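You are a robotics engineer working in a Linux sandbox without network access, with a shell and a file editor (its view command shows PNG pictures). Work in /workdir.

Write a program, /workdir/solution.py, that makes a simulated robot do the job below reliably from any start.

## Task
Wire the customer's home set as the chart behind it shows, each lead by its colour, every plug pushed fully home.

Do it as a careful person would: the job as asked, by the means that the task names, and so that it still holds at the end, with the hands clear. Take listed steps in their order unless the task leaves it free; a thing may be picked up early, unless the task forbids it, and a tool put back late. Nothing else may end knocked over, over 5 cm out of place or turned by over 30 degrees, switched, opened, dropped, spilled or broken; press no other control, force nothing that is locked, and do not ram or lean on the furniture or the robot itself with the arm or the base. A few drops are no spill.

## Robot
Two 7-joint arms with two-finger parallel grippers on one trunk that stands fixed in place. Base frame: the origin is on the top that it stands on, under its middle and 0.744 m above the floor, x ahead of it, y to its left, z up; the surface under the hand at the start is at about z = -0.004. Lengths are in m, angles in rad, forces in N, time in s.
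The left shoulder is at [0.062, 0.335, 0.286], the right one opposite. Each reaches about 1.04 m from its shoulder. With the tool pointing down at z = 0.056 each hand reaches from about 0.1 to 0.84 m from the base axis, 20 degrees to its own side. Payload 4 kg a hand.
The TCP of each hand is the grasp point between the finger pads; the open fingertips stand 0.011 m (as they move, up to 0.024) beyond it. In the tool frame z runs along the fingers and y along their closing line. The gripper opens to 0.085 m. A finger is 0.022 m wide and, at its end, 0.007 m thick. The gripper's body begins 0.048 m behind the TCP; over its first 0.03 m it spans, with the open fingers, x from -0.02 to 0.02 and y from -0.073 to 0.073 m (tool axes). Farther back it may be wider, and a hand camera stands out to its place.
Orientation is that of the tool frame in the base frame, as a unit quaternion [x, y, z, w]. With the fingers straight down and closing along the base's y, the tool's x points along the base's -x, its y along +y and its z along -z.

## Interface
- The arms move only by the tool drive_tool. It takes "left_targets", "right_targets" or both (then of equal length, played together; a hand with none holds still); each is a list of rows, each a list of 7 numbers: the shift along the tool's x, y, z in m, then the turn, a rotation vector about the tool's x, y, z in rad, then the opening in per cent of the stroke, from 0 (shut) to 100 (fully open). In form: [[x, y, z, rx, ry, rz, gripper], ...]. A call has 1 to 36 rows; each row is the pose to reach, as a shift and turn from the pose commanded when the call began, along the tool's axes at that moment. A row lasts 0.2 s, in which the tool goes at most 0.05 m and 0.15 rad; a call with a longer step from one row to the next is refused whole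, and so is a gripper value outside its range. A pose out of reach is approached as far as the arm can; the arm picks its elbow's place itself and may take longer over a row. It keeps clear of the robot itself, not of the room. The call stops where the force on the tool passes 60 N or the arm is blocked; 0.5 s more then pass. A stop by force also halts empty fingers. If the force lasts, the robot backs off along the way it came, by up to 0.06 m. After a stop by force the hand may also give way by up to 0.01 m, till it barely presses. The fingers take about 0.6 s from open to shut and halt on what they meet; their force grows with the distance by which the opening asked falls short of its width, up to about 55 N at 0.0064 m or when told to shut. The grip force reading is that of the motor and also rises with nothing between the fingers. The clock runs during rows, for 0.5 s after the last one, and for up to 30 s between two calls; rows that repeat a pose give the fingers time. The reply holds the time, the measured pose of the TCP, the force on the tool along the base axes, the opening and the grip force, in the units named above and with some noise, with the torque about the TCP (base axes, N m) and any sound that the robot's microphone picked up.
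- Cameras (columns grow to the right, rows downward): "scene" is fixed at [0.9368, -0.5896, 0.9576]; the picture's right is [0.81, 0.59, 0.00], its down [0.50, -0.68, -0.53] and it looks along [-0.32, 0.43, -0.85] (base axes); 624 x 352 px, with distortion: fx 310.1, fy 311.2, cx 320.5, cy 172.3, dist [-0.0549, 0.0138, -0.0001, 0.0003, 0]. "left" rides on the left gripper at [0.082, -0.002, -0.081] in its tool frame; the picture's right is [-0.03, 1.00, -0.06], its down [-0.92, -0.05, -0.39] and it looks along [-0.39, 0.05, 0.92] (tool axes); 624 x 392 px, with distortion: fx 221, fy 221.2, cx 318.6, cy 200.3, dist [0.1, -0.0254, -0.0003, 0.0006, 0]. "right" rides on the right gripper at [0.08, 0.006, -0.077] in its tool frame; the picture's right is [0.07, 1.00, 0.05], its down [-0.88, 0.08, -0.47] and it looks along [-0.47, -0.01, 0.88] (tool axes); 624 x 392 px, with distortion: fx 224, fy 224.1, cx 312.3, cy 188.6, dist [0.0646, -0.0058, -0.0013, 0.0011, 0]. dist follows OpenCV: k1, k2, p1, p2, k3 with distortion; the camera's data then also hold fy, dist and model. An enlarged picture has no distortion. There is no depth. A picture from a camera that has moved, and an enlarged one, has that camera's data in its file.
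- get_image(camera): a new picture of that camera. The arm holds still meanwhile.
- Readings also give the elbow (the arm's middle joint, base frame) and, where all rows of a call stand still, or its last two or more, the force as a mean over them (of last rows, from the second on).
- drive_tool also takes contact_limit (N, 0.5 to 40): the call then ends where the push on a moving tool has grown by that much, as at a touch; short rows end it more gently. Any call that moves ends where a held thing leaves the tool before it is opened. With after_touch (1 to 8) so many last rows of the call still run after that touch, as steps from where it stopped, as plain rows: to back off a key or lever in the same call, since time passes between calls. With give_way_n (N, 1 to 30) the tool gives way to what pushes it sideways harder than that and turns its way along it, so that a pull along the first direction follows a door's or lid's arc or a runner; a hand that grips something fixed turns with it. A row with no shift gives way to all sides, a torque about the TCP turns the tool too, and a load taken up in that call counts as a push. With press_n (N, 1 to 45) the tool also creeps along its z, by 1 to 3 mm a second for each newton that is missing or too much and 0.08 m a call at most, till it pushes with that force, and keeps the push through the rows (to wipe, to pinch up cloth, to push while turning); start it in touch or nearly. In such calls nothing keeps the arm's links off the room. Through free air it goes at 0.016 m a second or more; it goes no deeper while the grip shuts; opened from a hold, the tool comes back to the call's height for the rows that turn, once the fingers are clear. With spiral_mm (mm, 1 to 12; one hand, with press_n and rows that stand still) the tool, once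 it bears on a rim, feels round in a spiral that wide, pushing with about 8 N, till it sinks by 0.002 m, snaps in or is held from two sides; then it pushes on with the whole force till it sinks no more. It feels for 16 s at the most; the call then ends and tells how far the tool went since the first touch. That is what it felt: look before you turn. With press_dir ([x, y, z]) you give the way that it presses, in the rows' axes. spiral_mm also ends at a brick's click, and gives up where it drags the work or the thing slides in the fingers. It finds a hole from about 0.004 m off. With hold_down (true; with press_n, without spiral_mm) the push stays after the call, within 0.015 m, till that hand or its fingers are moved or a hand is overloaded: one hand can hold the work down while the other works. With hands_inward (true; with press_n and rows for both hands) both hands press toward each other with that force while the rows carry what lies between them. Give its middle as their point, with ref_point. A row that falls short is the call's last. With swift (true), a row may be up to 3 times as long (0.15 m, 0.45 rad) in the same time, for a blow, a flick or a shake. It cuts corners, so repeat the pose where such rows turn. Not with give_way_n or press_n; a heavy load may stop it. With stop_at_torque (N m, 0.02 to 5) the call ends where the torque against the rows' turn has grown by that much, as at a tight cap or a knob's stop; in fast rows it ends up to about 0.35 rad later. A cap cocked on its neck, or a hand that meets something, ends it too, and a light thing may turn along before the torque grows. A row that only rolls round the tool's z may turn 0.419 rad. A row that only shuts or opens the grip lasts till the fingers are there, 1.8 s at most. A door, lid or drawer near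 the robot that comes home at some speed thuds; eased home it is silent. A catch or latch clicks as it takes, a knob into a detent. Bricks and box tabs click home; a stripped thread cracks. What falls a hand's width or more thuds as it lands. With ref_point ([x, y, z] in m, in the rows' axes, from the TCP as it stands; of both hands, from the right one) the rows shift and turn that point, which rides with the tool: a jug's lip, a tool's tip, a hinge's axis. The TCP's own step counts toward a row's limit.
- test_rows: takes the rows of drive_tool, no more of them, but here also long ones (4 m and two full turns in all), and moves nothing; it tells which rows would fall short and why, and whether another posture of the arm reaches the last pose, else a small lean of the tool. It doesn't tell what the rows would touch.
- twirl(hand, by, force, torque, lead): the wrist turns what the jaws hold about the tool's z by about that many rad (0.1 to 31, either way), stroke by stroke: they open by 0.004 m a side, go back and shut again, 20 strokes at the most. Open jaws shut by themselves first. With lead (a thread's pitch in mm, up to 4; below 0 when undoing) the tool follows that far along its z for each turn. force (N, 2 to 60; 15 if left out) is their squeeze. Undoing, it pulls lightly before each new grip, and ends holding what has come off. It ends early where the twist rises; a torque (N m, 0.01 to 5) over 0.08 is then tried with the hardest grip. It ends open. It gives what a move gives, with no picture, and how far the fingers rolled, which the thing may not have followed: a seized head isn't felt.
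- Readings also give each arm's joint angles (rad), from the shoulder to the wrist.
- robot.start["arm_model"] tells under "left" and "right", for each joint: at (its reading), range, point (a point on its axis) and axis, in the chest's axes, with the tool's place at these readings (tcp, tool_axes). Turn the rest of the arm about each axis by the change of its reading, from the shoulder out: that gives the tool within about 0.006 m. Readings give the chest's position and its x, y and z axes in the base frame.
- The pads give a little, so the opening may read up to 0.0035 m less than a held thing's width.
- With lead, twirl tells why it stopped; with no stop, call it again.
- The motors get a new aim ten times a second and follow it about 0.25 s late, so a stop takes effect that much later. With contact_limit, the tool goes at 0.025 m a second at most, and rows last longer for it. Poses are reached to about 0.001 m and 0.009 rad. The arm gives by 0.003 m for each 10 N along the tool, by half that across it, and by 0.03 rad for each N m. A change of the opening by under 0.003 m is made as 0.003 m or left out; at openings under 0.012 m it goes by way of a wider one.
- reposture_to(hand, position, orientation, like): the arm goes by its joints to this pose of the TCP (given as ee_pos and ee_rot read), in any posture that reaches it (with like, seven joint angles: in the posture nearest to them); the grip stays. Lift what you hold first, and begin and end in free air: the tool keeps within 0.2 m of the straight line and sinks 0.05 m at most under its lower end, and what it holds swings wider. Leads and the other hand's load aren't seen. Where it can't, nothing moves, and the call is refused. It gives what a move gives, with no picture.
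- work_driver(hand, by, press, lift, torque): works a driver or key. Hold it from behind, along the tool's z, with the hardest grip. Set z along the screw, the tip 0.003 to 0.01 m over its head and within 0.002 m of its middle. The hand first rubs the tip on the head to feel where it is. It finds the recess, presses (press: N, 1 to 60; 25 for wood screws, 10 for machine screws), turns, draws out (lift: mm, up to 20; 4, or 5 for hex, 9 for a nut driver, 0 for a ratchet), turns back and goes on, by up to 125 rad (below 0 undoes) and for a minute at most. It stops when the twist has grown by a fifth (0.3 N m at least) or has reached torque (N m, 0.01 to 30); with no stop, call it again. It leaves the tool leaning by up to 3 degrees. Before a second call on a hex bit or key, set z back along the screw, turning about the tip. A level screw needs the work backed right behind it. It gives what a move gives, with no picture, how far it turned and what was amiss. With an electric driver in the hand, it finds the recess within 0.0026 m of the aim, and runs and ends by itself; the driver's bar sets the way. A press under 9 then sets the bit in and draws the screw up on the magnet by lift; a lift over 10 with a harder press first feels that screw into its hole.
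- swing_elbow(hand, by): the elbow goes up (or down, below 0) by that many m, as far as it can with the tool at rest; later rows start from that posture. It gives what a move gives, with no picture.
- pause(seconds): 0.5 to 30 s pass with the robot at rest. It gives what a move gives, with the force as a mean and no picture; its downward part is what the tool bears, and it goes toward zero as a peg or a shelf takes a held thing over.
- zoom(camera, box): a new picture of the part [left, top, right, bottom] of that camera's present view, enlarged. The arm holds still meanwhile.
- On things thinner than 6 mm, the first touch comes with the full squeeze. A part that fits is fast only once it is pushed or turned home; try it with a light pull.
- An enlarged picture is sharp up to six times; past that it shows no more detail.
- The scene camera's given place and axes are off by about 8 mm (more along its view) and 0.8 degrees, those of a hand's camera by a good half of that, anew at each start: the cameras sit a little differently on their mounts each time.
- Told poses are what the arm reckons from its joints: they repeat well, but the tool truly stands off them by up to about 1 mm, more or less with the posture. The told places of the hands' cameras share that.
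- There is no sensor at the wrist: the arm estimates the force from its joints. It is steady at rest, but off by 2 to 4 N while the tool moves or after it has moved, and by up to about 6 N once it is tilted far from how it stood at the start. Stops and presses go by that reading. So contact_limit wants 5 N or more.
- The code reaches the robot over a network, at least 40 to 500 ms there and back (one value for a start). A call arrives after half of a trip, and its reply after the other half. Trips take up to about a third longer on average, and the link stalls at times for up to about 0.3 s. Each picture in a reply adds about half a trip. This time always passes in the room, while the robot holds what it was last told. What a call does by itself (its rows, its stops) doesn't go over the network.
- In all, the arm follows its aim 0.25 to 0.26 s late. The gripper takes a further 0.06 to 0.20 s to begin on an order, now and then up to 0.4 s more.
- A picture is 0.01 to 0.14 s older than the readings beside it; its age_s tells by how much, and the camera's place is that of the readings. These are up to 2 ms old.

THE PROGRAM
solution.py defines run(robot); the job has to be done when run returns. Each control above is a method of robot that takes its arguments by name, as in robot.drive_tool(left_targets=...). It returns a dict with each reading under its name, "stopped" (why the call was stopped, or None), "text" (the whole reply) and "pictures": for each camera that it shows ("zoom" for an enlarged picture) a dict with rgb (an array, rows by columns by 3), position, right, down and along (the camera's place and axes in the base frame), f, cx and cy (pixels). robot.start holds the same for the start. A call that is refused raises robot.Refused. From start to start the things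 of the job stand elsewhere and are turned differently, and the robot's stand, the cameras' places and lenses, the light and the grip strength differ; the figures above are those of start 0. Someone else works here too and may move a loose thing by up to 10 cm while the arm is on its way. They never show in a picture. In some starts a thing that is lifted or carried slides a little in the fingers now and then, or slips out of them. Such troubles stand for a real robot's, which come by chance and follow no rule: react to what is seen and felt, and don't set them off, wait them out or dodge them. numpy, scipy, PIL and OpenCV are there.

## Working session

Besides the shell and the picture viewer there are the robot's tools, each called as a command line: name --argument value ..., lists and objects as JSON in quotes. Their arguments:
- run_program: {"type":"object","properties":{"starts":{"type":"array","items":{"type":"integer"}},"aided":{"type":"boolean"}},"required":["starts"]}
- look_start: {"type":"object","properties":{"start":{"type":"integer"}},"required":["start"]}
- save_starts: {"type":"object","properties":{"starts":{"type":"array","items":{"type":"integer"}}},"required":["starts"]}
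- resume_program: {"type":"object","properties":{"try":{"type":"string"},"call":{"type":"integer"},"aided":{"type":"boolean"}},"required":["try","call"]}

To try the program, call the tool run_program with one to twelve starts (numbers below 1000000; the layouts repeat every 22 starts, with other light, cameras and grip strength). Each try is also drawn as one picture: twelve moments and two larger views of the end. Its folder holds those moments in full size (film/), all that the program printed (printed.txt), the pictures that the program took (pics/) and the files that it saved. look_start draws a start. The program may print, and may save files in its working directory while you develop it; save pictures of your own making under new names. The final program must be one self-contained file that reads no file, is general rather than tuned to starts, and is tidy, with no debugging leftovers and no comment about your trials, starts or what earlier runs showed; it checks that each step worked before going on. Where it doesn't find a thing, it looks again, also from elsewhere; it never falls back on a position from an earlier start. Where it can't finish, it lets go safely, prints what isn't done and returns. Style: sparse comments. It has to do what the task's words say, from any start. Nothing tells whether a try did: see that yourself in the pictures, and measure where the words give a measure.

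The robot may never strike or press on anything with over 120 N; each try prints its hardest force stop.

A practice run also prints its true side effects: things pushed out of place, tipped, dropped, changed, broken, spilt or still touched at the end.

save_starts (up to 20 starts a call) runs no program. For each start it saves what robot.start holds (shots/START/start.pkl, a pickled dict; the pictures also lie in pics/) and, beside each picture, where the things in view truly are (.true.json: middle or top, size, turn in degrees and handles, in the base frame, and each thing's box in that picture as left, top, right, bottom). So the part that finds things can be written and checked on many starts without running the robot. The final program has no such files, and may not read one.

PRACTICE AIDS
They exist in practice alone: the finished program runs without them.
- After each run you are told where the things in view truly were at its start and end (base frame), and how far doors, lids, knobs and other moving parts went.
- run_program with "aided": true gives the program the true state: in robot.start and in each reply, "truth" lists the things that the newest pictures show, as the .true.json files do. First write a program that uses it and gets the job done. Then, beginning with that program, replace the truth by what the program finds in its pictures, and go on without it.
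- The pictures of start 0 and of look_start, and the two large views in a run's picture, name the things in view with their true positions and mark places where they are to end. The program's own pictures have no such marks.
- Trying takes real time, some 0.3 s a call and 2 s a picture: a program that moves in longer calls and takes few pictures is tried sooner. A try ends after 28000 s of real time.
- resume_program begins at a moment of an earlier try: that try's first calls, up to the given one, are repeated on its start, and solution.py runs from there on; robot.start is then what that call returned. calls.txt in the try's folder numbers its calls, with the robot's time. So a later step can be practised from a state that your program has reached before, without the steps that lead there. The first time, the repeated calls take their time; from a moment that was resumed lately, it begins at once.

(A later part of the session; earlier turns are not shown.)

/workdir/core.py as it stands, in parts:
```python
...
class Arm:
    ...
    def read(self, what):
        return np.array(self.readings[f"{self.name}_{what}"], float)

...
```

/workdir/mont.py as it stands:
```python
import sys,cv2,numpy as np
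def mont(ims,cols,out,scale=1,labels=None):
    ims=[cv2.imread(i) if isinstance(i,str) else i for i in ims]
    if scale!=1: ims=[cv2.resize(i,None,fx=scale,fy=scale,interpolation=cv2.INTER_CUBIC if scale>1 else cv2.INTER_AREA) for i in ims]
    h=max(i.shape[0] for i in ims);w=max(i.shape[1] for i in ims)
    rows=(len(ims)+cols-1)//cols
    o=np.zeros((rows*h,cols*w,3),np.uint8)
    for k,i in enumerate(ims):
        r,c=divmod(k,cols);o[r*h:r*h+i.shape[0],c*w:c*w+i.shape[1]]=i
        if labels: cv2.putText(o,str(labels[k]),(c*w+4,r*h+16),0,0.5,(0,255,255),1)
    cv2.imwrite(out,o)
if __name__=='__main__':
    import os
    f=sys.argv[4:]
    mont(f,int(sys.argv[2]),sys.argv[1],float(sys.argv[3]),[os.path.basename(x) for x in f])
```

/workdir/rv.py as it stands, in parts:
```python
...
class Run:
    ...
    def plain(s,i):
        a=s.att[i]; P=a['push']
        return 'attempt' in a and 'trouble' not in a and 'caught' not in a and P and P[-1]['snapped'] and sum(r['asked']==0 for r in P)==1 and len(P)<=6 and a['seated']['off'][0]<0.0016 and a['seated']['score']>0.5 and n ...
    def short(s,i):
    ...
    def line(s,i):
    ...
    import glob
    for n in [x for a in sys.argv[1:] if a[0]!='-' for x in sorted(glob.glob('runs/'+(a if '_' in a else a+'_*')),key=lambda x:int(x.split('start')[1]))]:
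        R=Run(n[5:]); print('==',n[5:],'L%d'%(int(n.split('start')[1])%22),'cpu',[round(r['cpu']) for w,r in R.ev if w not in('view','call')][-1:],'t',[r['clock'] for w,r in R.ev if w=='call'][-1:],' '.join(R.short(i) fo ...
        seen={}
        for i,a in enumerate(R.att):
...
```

```bash
cd /workdir && python3 - <<'E'
s=open('rv.py').read()
s=s.replace(" and not a['survey']['missing'] and P"," and P").replace("len(P)<=5","len(P)<=6")
s=s.replace("""        for i in range(len(R.att)):
            if not R.plain(i): print(R.line(i))""","""        seen={}
        for i,a in enumerate(R.att):
            if R.plain(i): continue
            if '-t' in sys.argv and not ({'trouble','haul','caught','final','again'}&set(a) or a['push']): continue
            key=('attempt' in a and a['attempt']['socket'],a.get('trouble',{}).get('why',i)); seen[key]=seen.get(key,0)+1
            if seen[key]<=2: print(R.line(i))
        print('   n',len(R.att),{k:v for k,v in seen.items() if v>2})""").replace("for a in sys.argv[1:] for x","for a in sys.argv[1:] if a[0]!='-' for x")
open('rv.py','w').write(s)
E
python3 rv.py -t 019_start24 019_start25 019_start29 019_start31 019_start32 019_start37 019_start42 019_start43 | cut -c1-210
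```

```text
== 019_start24 L2 cpu [333] t [2824.8] yel9:22 yel6:22 bla1:22 gre0:22 blu8:22 bla3:28 red5:22 red4:22 solution.py:90: RuntimeWarning: invalid value encountered in sqrt   return np.sqrt(0.0575 ** 2 - (opening /
0 n89 miss2 r green(228,146|7) s0.8>0!59 i0.8 z6 st4(127,78|-146) c2.3 t0.55 HAUL780(166,229) w14.8
5 n256 miss2 r green(223,121|49) s0.7>0!0 i0.7 z6 st4(131,3|-127) c2.3 t0.35 HAUL200(161,241) w2.5
20 n750 miss2 r green(52,30|41) s0.7>2 i0.9 z12 st4(50,146|3) c2.1 t0.00 w3.2 !! the right arm was stopped: stopped in row 4 (right hand): th
25 n910 miss2 l blue(56,421|18) s0.8>7 i0.8 z6 SQ c0.1 t0.15 w14.4 P 6.1/7 5.9/14 4.6/19 4.1/27 -0.4/30* -0.5/29* seat0.8[-0.8,0.1]
27 n979 miss2 r green(79,46|128) s0.7>2!46 i0.9 z12 st4(60,139|12) c1.8 t0.00 w2.9 !! the right arm was stopped: stopped in row 7 (right hand): th
30 n1063 miss2 r green(63,54|56) s0.6>2 i0.7 z15 st4(60,163|5) c1.5 t0.08 w2.9 !! the right arm was stopped: stopped in row 4 (right hand): th
31 n1090 miss2 r green(70,65|56) s0.6>2 i0.5 z11 st4(59,172|5) c1.4 t0.08 h0.32[0.2,-0.6] !! it has moved
32 n1109 miss2 r green(69,66|60) s0.6>2 i0.6 z6 HAUL48(59,43) !! the fingers cannot get at it
33 n1126 miss2 r green(70,68|60) s0.5>2 i0.5 z6 HAUL50(81,133) !! the fingers cannot get at it
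34 n1143 miss2 r green(68,66|61) s0.4>2 i0.5 z13 st4(40,152|5) c1.2 t0.08 h0.30[-0.4,0.4] !! it has moved
35 n1162 miss3 r green(26,165|40) s0.0>2!165 !! it is not where it seemed to be
36 n1179 miss3 r green(23,137|53) s0.0>2!157 !! it is not where it seemed to be
   n 45 {(2, 'the fingers cannot get at it'): 4, (2, 'it is not where it seemed to be'): 8}
== 019_start25 L3 cpu [264] t [2372.5] bla3:28 gre0:22 bla1:28 red4:22 red5:22 blu8:22 whi11:22 whi10:22 yel9:22 yel6:22 blu7:22 solution.py:1529: RuntimeWarning: Mean of empty slice.   if view.hand_mask()[plug
6 n302 r green(25,168|-8) s0.9>2 i0.8 z6 st4(25,125|-3) c2.0 t0.08 h0.46[0.0,0.0] w6.4 !! the right arm was stopped: stopped in row 3 (right hand): th
7 n330 r black(20,30|-10) s0.8>1 i0.8 z6 st4(51,94|65) c3.4 t0.35 HAUL34(77,24) h0.00[0.0,0.0] w3.2 !! its lead is caught
19 n764 r blue(23,302|33) s0.9>7!442 i0.9 z6 st4(63,437|3) c2.6 t0.08 w3.2 !! its lead is caught
20 n790 r blue(20,310|30) s0.8>7!430 i0.8 z6 st14(55,427|3) c2.5 t0.10 w7.2 !! its lead is caught
22 n844 r green(49,55|15) s0.9>2 i1.0 z6 SQ c0.0 t0.08 w14.4 P 6.8/6 6.8/14 5.3/19 4.1/26 -0.3/27* -0.3/27* seat0.9[-0.5,0.1]
23 n883 r blue(10,302|49) s0.7>7!442 i0.7 z6 HAUL81(58,335) !! the fingers cannot get at it
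25 n926 r blue(7,303|51) s0.6>7!423 i0.9 z9 st4(34,421|77) c2.6 t0.45 HAUL608(133,354) h0.00[0.0,0.0] w1.6
27 n1004 r blue(47,442|27) s0.8>7 i0.7 z11 SQ c0.2 t0.21 w18.8 !! the fingers closed to 0.0188 m
28 n1028 r blue(45,443|28) s0.7>7 i0.7 z11 SQ c0.2 t0.21 w18.8 !! the fingers closed to 0.0188 m
29 n1052 r blue(46,443|31) s0.5>7 i0.5 z6 st4(80,455|3) c1.1 t0.08 HAUL30(93,443) h0.41[-0.5,-2.4] w18.0
30 n1079 r blue(58,447|-8) s0.7>7 i0.7 z6 st4(58,447|8) c1.5 t0.55 HAUL81(154,412) h0.00[0.0,0.0] w2.0
33 n1167 FINAL min0.68 gap-0.5,0.6
   n 34 {(7, 'its lead is caught'): 3}
== 019_start29 L7 cpu [326] t [2518.8] gre2:28 gre0:22 red4:28 blu7:16 blu8:16 yel6:22 yel9:22 bla3:16 
0 n93 r black(208,48|-72) s0.8>3!188 i0.5 z6 st4(106,162|131) c2.8 t0.35 HAUL611(119,41) h0.51[-1.7,-0.0] w2.4
10 n411 l black(5,432|-26) s0.5>3!294 !! it is not where it seemed to be
11 n428 l white(66,736|4) s1.0>11 i1.0 z6 SQ c0.0 t0.08 w20.1 P 6.5/9 5.7/16 3.9/21 3.9/28 3.5/29 -0.6/30* -0.5/29* seat0.7[-0.4,-0.3]
17 n616 miss1 l red(47,441|24) s1.0>5 i1.0 z13 SQ c0.6 t0.26 w14.7 P 9.6/9 9.5/14 9.4/10 9.3/15 8.2/8 6.1/10 3.5/16 -0.4/20* -0.5/26* seat0.9[-0.3,0.2]
23 n845 miss1 l white(62,668|10) s1.0>10 i1.0 z6 SQ c0.0 t0.08 w20.1 P 6.6/8 6.1/14 4.4/18 4.3/25 -0.3/27* -0.3/28* seat1.1[-0.6,0.2]
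24 n884 miss1 r black(244,-2|54) s0.0>1!57 !! it is not where it seemed to be
25 n900 miss1 r black(214,-16|-10) s0.0>1!63 !! it is not where it seemed to be
28 n972 miss1 r black(243,143|46) s0.0>1!94 i0.9 z5 st4(215,148|-159) c2.8 t0.55 HAUL198(141,61) w2.4
29 n1010 r black(219,154|-147) s1.1>1!94 i0.9 z5 st4(178,172|157) c2.6 t0.35 HAUL97(133,76) w2.4
30 n1048 r black(144,132|134) s0.7>1!94 i0.6 z11 st11(64,91|26) c2.4 t0.55 w4.8 !! the right arm was stopped: stopped in row 7 (right hand): th
38 n1230 r black(53,82|14) s1.0>1 i1.0 z5 SQ c0.7 t0.08 w11.1 P 6.7/8 5.8/12 4.8/18 3.8/25 -0.4/24* -0.4/24* seat1.0[-0.6,-0.2]
39 n1261 FINAL min0.72 gap-0.8,0.1
   n 40 {(1, 'it is not where it seemed to be'): 8}
== 019_start31 L9 cpu [249] t [2290.4] gre0:22 gre2:16 yel9:22 whi10:22 whi11:28 yel6:22 blu8:16 red5:22 blu7:22 red4:22 bla1:28 ND black  4. 
18 n715 r black(66,225|-44) s0.9>3 !! it is not where it seemed to be
19 n732 r black(64,225|-43) s0.9>3 !! it is not where it seemed to be
20 n749 r black(66,224|-43) s0.8>3 i0.8 z6 st3(60,125|-93) c2.0 t0.35 HAUL159(144,167) h0.04[2.3,-1.4] !! it has moved
25 n836 r black(66,224|-43) s0.6>3 i0.6 z6 st4(86,197|-53) c1.6 t0.35 HAUL126(106,182) h0.04[2.5,-1.4] !! it has moved
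35 n1014 miss1 r black(54,213|50) s0.0>3 i0.0 z6 HAUL62(61,213) !! the fingers cannot get at it
   n 45 {(3, 'it is not where it seemed to be'): 19, (3, 'it has moved'): 7}
== 019_start32 L10 cpu [280] t [2906.6] gre0:16 gre2:28 bla1:22 yel9:16 yel6:16 blu8:22 whi11:28 whi10:22 red4:22 ND red  6. ND blue  8. 
7 n317 r black(65,97|9) s1.0>3 i1.0 z4 SQ c0.0 t0.08 w11.6 P 6.8/7 5.5/12 4.9/18 3.7/24 -1.1/27* -1.2/29* seat0.7[-0.6,0.3]
11 n465 r red(47,421|-6) s1.0>4 i0.9 z5 st4(24,263|-4) c2.3 t0.26 w20.8 !! the right arm was stopped: stopped in row 5 (right hand): th
21 n786 r red(68,318|29) s0.8>5 i0.7 z8 SQ c1.0 t0.15 w12.7 !! the fingers closed to 0.0127 m
23 n840 r red(55,328|23) s0.8>5 i0.7 z9 SQ c0.8 t0.26 h0.39[0.7,0.2] w19.2 !! the fingers closed to 0.0192 m
24 n863 l blue(117,524|-119) s0.7>7!442 !! it is not where it seemed to be
25 n879 r red(56,328|21) s0.8>5 i0.7 z9 st14(41,299|8) c0.9 t0.08 h0.32[-0.5,-0.1] !! it has moved
26 n899 r red(55,328|21) s0.7>5 i0.7 z5 st3(84,312|-28) c2.4 t0.34 HAUL171(86,302) h0.77[-0.9,-3.7] !! it has moved
27 n918 l blue(117,524|-121) s0.5>7!442 !! it is not where it seemed to be
30 n989 r red(33,359|12) s0.6>5 i0.7 z8 st14(44,322|6) c2.0 t0.15 w12.7 !! its lead is caught
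31 n1015 l red(32,370|0) s0.5>5 i0.5 z11 SQ c0.4 t0.15 h0.42[-0.3,0.1] w12.7 !! the fingers closed to 0.0127 m
39 n1202 r red(21,369|4) s0.6>5!308 i0.4 z6 st14(59,317|0) c1.5 t0.08 w14.3 !! its lead is caught
40 n1228 miss2 r red(45,369|12) s0.0>5 !! it is not where it seemed to be
41 n1245 miss1 l red(26,373|-5) s0.4>5 i0.4 z5 HAUL33(81,375) !! the fingers cannot get at it
44 n1296 miss2 l red(47,371|2) s0.0>5 !! it is not where it seemed to be
   n 45 {(7, 'it is not where it seemed to be'): 8}
== 019_start37 L15 cpu [423] t [2789.0] whi11:28 yel9:22 gre0:22 yel6:22 gre2:22 bla3:28 blu8:22 blu7:16 solution.py:90: RuntimeWarning: invalid value encountered in sqrt   return np.sqrt(0.0575 ** 2 - (opening
0 n87 r red(174,479|-74) s0.9>5!469 i0.9 z6 st4(153,450|-126) c3.2 t0.68 HAUL200(188,289) w4.0
2 n159 miss1 r red(8,446|-88) s0.9>4!314 i1.0 z6 st3(57,391|-48) c3.6 t0.10 HAUL67(21,357) w0.0 !! the fingers closed to 0.0000 m
9 n388 miss1 r blue(5,281|-11) s0.0>8!321 !! it is not where it seemed to be
11 n432 miss1 l white(50,624|5) s1.0>10 i1.0 z7 SQ c0.2 t0.35 w20.3 P 6.9/10 6.6/17 4.9/20 4.7/27 -0.2/27* -0.3/29* seat1.1[-0.2,0.1]
19 n715 r black(42,-23|50) s0.8>1!96 i0.8 z6 st4(61,92|5) c2.0 t0.08 w8.5 !! its lead is caught
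21 n770 r black(28,-10|48) s0.7>1!89 i0.6 z6 st11(59,95|4) c2.3 t0.08 w14.8 !! its lead is caught
22 n796 r black(0,427|-54) s0.6>1!93 !! it is not where it seemed to be
23 n813 r red(8,448|-81) s0.9>4!274 i1.0 z6 st3(48,406|-46) c3.2 t0.13 HAUL69(29,359) w0.0 !! the fingers closed to 0.0000 m
25 n872 r black(26,5|44) s0.6>1!105 !! it is not where it seemed to be
30 n989 r red(9,444|-80) s0.8>4!294 i0.8 z6 st3(30,421|-48) c1.9 t0.21 HAUL143(66,295) w2.3
31 n1016 r red(27,399|-75) s0.9>4!254 i1.0 z8 st3(58,265|-7) c2.3 t0.00 w2.0 !! its lead is caught
33 n1076 r blue(83,335|43) s0.8>7 i0.6 z7 SQ c0.4 t0.15 h0.68[-2.1,0.0] w12.8 !! the fingers closed to 0.0128 m
34 n1100 r blue(84,335|44) s0.8>7 i0.7 z7 SQ c0.3 t0.15 h0.72[-2.4,-0.0] w12.8 !! the fingers closed to 0.0128 m
36 n1141 r red(49,237|56) s0.8>4 i1.0 z12 SQ c1.3 t0.26 w14.8 P 8.7/10 8.0/14 7.0/20 6.0/24 4.9/23 1.2/27 seat1.0[3.9,0.4]
37 n1174 AGAIN 4 w14.8 P 4.1/7 4.1/13 4.0/18 -0.2/17* -0.2/26* seat0.8[-0.4,0.5]
38 n1202 r red(126,480|-91) s0.8>5!289 i0.7 z6 st14(65,290|-7) c2.6 t0.35 CAUGHT[-1.4  2.6 -5.8] w14.8 !! the right arm was stopped: stopped in row 9 (right hand): th
39 n1232 miss1 r red(94,452|-93) s0.9>5!289 i0.8 z7 st14(51,292|-46) c2.6 t0.35 CAUGHT[-0.3  1.8 -3.6] w14.8 !! the right arm was stopped: stopped in row 4 (right hand): th
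40 n1265 r red(76,430|-43) s0.9>5 i1.0 z6 st14(55,320|-4) c3.7 t0.15 w2.3 !! its lead is caught
41 n1292 miss1 r red(87,446|-59) s0.5>5!329 !! it is not where it seemed to be
   n 45 {(1, 'its lead is caught'): 3, (1, 'it is not where it seemed to be'): 5}
== 019_start42 L20 cpu [238] t [2186.2] blu8:22 red4:28 red5:22 blu7:22 yel6:22 yel9:16 whi10:22 whi11:28 bla1:28 gre2:28 solution.py:90: RuntimeWarning: invalid value encountered in sqrt   return np.sqrt(0.057
3 n186 r green(212,214|-63) s0.8>2!153 i0.7 z7 st4(159,140|-125) c2.4 t0.68 HAUL1004(185,8) w2.4
8 n368 r blue(90,254|25) s0.7>7 i0.8 z8 st14(29,416|2) c2.1 t0.15 w14.5 !! the right arm was stopped: stopped in row 8 (right hand): th
16 n641 r black(29,68|-6) s0.9>3 i0.9 z5 SQ c0.0 t0.08 w11.2 P 6.3/8 5.9/16 4.5/20 3.4/27 -1.3/28* -1.3/29* seat0.5[-0.6,0.4]
20 n783 r green(26,80|38) s0.8>0!0 i0.8 z10 st14(62,12|2) c2.1 t0.08 w14.5 !! its lead is caught
21 n809 r green(49,88|-11) s0.6>0 i0.6 z12 SQ c0.1 t0.15 w14.5 seat0.0[1.1,-0.3] !! its lead is caught
23 n866 r green(52,93|5) s0.5>0 i0.5 z6 HAUL35(107,94) !! the fingers cannot get at it
26 n938 miss1 r green(103,100|-26) s0.0>0 !! it is not where it seemed to be
28 n984 miss1 r green(101,102|-19) s0.0>0 i0.0 z6 st3(74,2|-104) c1.6 t0.68 HAUL31(147,80) h0.00[0.0,0.0] w2.4
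31 n1067 r green(36,27|-12) s0.7>0 i0.9 z10 SQ c0.4 t0.15 w14.5 P 11.7/9 11.7/15 11.5/9 11.6/14 7.0/5 4.3/13 -0.6/12* -0.6/20* seat0.8[-1.0,0.6]
32 n1106 FINAL min0.50 gap-1.1,-0.1
   n 33 {(0, 'its lead is caught'): 6}
== 019_start43 L21 cpu [255] t [2511.5] gre2:28 red4:28 red5:22 bla3:28 blu8:16 blu7:22 yel9:22 yel6:22 whi10:28 whi11:22 solution.py:90: RuntimeWarning: invalid value encountered in sqrt   return np.sqrt(0.057
0 n85 r green(211,116|77) s0.7>0!99 i0.8 z6 st4(151,169|138) c2.3 t0.21 HAUL323(142,251) w2.9 !! the right arm was stopped: stopped in row 11 (right hand): t
12 n502 r black(49,110|15) s1.0>1 i1.0 z5 SQ c0.0 t0.08 w11.6 P 6.2/9 5.3/14 4.3/19 3.4/24 -0.8/29* -0.8/28* seat1.0[-1.0,0.1]
13 n541 r green(224,114|100) s0.7>0!0 i0.8 z5 st4(195,97|-148) c1.7 t0.45 HAUL208(137,273) w0.0 !! the fingers closed to 0.0000 m
20 n783 r green(224,113|104) s0.6>0!0 i0.6 z5 st4(191,90|-145) c2.0 t0.45 HAUL178(164,285) w2.3 !! the right arm was stopped: stopped in row 16 (right hand): t
21 n812 r green(87,237|-98) s0.5>0!0 i0.6 z7 st14(55,0|-9) c2.7 t0.13 w15.1 !! the right arm was stopped: stopped in row 10 (right hand): t
22 n842 r green(69,169|123) s0.5>0 !! it is not where it seemed to be
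23 n859 r green(68,169|122) s0.4>0 !! it is not where it seemed to be
26 n910 miss1 r green(144,66|0) s0.0>0!0 i0.0 z5 HAUL39(128,67) !! the fingers cannot get at it
30 n980 miss1 r green(143,66|4) s0.0>0!0 i0.0 z5 st4(66,4|0) c3.5 t0.37 HAUL45(122,67) h0.01[-3.7,-4.2] !! it has moved
33 n1034 miss1 r green(138,59|4) s0.0>0!0 i0.0 z5 HAUL61(101,64) !! the fingers cannot get at it
39 n1139 miss1 r green(144,61|8) s0.0>0!0 i0.0 z5 st4(64,-3|9) c1.5 t0.35 HAUL66(140,123) h0.06[1.9,-0.2] !! it has moved
   n 45 {(0, 'it is not where it seemed to be'): 17, (0, 'the fingers cannot get at it'): 4}
```

```bash
cd /workdir && python3 ov.py 019:23:0,8,9,10,11,15,16,17,20,23,26,28
```

```text
(no output)
```

View /workdir/v/a.png

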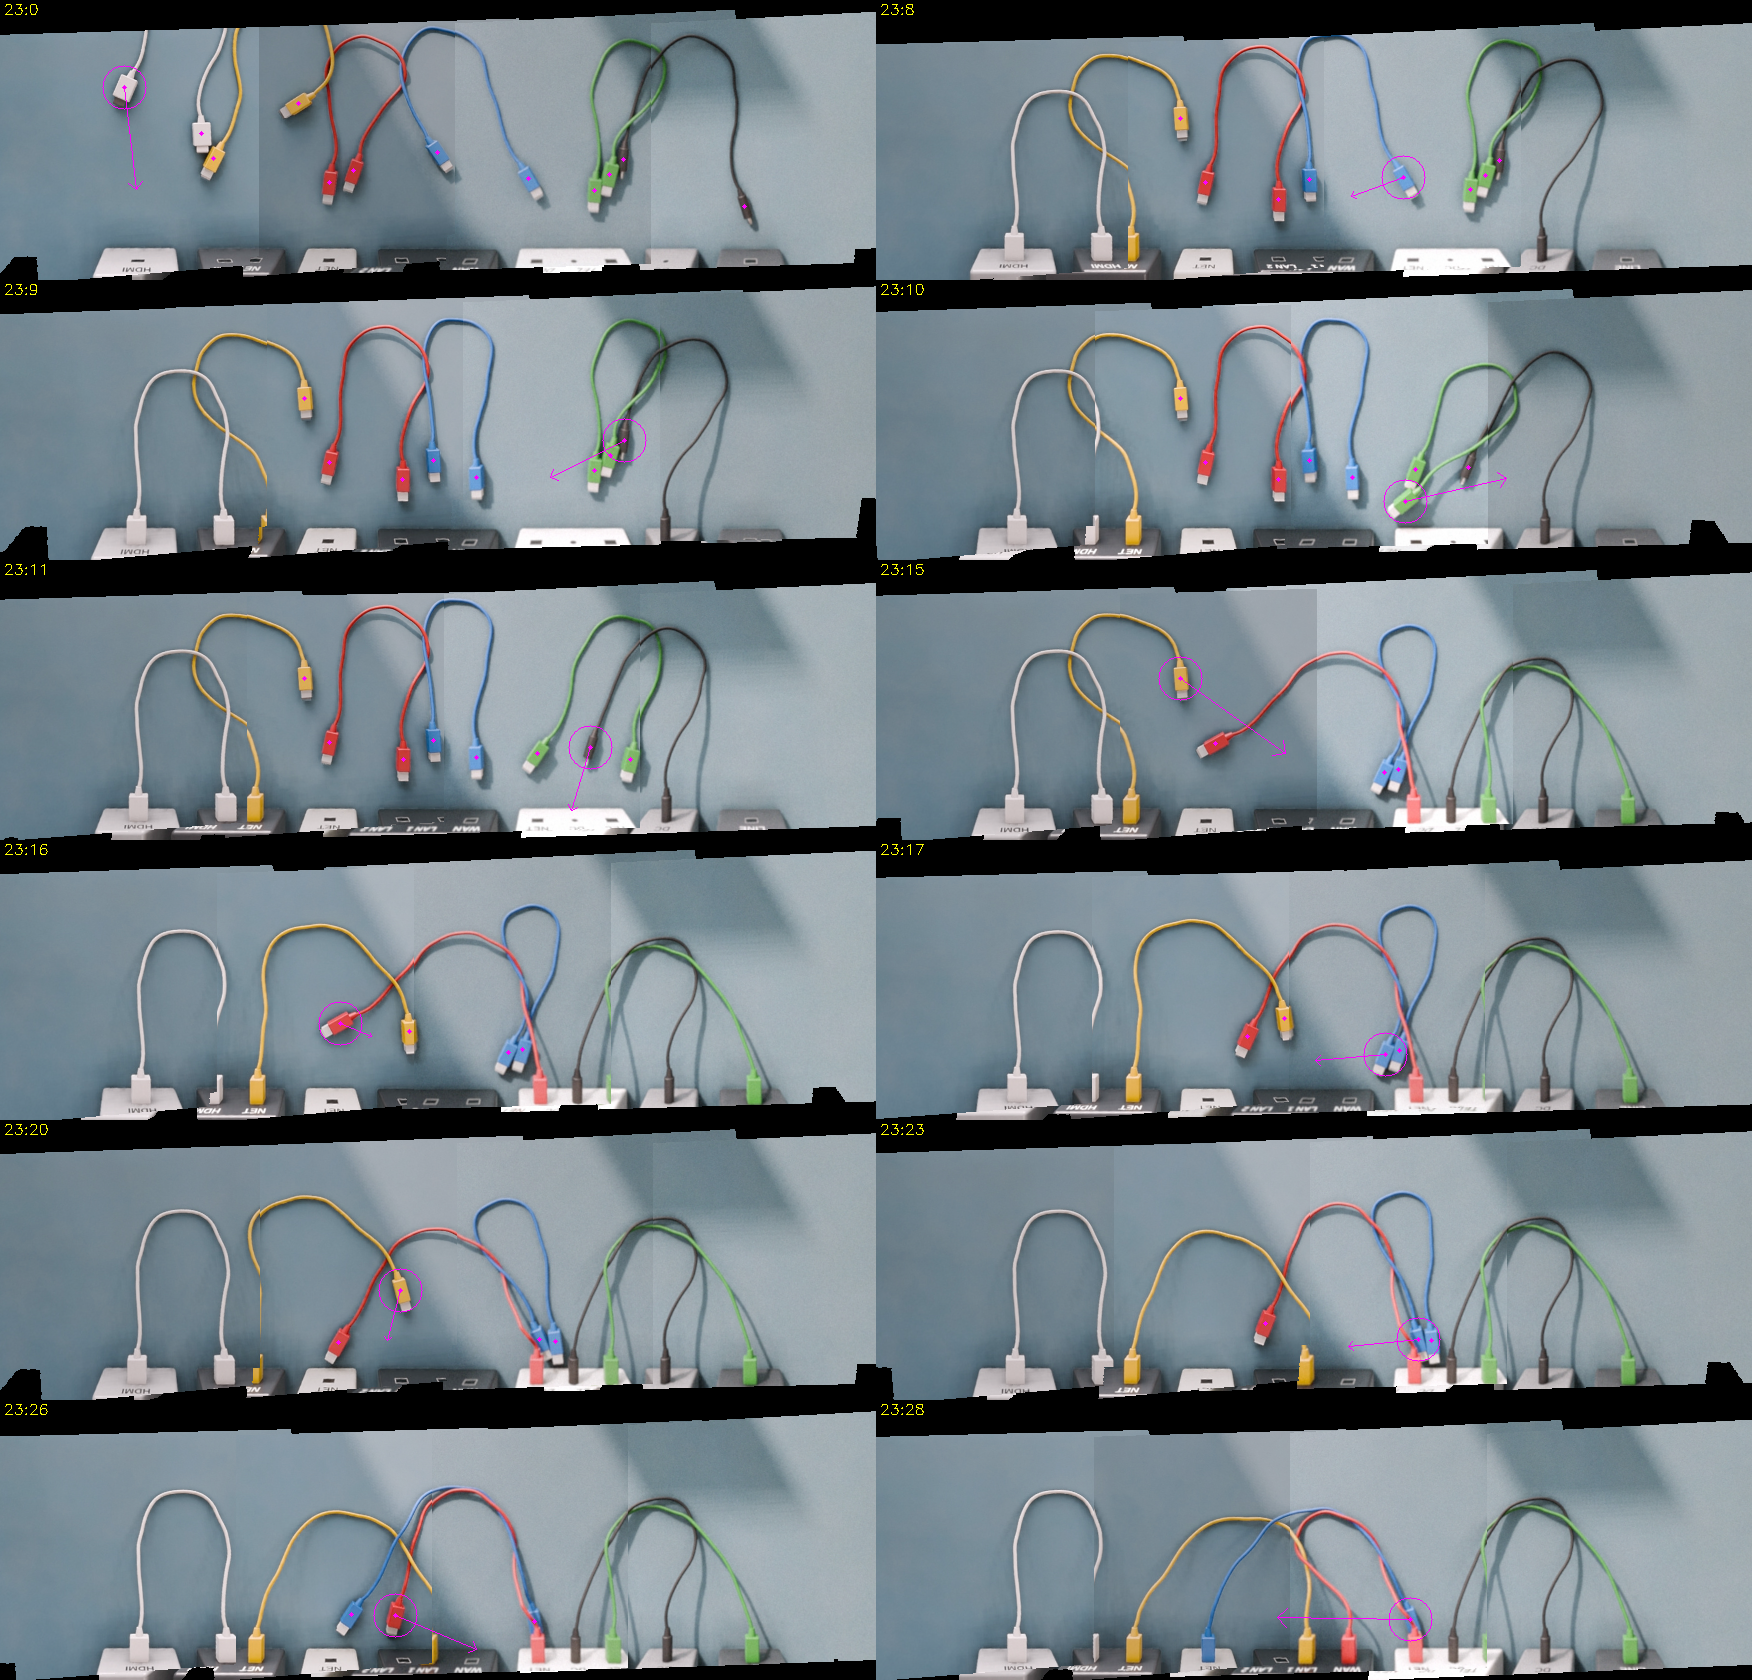

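```bash
cd /workdir && ls && wc -l src/* && nproc
```

```text
av.py
ba0.py
ba1.py
build.sh
cam.py
core.py
dev_collect.py
dev_push.py
dev_touch.py
devlog.py
ed.py
fake.py
lg.py
lib0.py
log.pkl
mont.py
ov.py
pics
reach.py
runs
rv.py
shots
solution.py
src
start0
survey0.py
sv.py
t1.py
t10.py
t11.py
t12.py
t13.py
t14.py
t15.py
t16.py
t17.py
t18.py
t19.py
t2.py
t20.py
t21.py
t22.py
t23.py
t24.py
t25.py
t26.py
t27.py
t3.py
t4.py
t5.py
t6.py
t7.py
t8.py
t9.py
v
  112 src/a_base.py
  134 src/b_view.py
  225 src/c_arm.py
   88 src/d_wall.py
  122 src/e_socket.py
  255 src/f_plug.py
  173 src/g_grasp.py
   80 src/h_plan.py
  530 src/i_job.py
 1719 total
2
```

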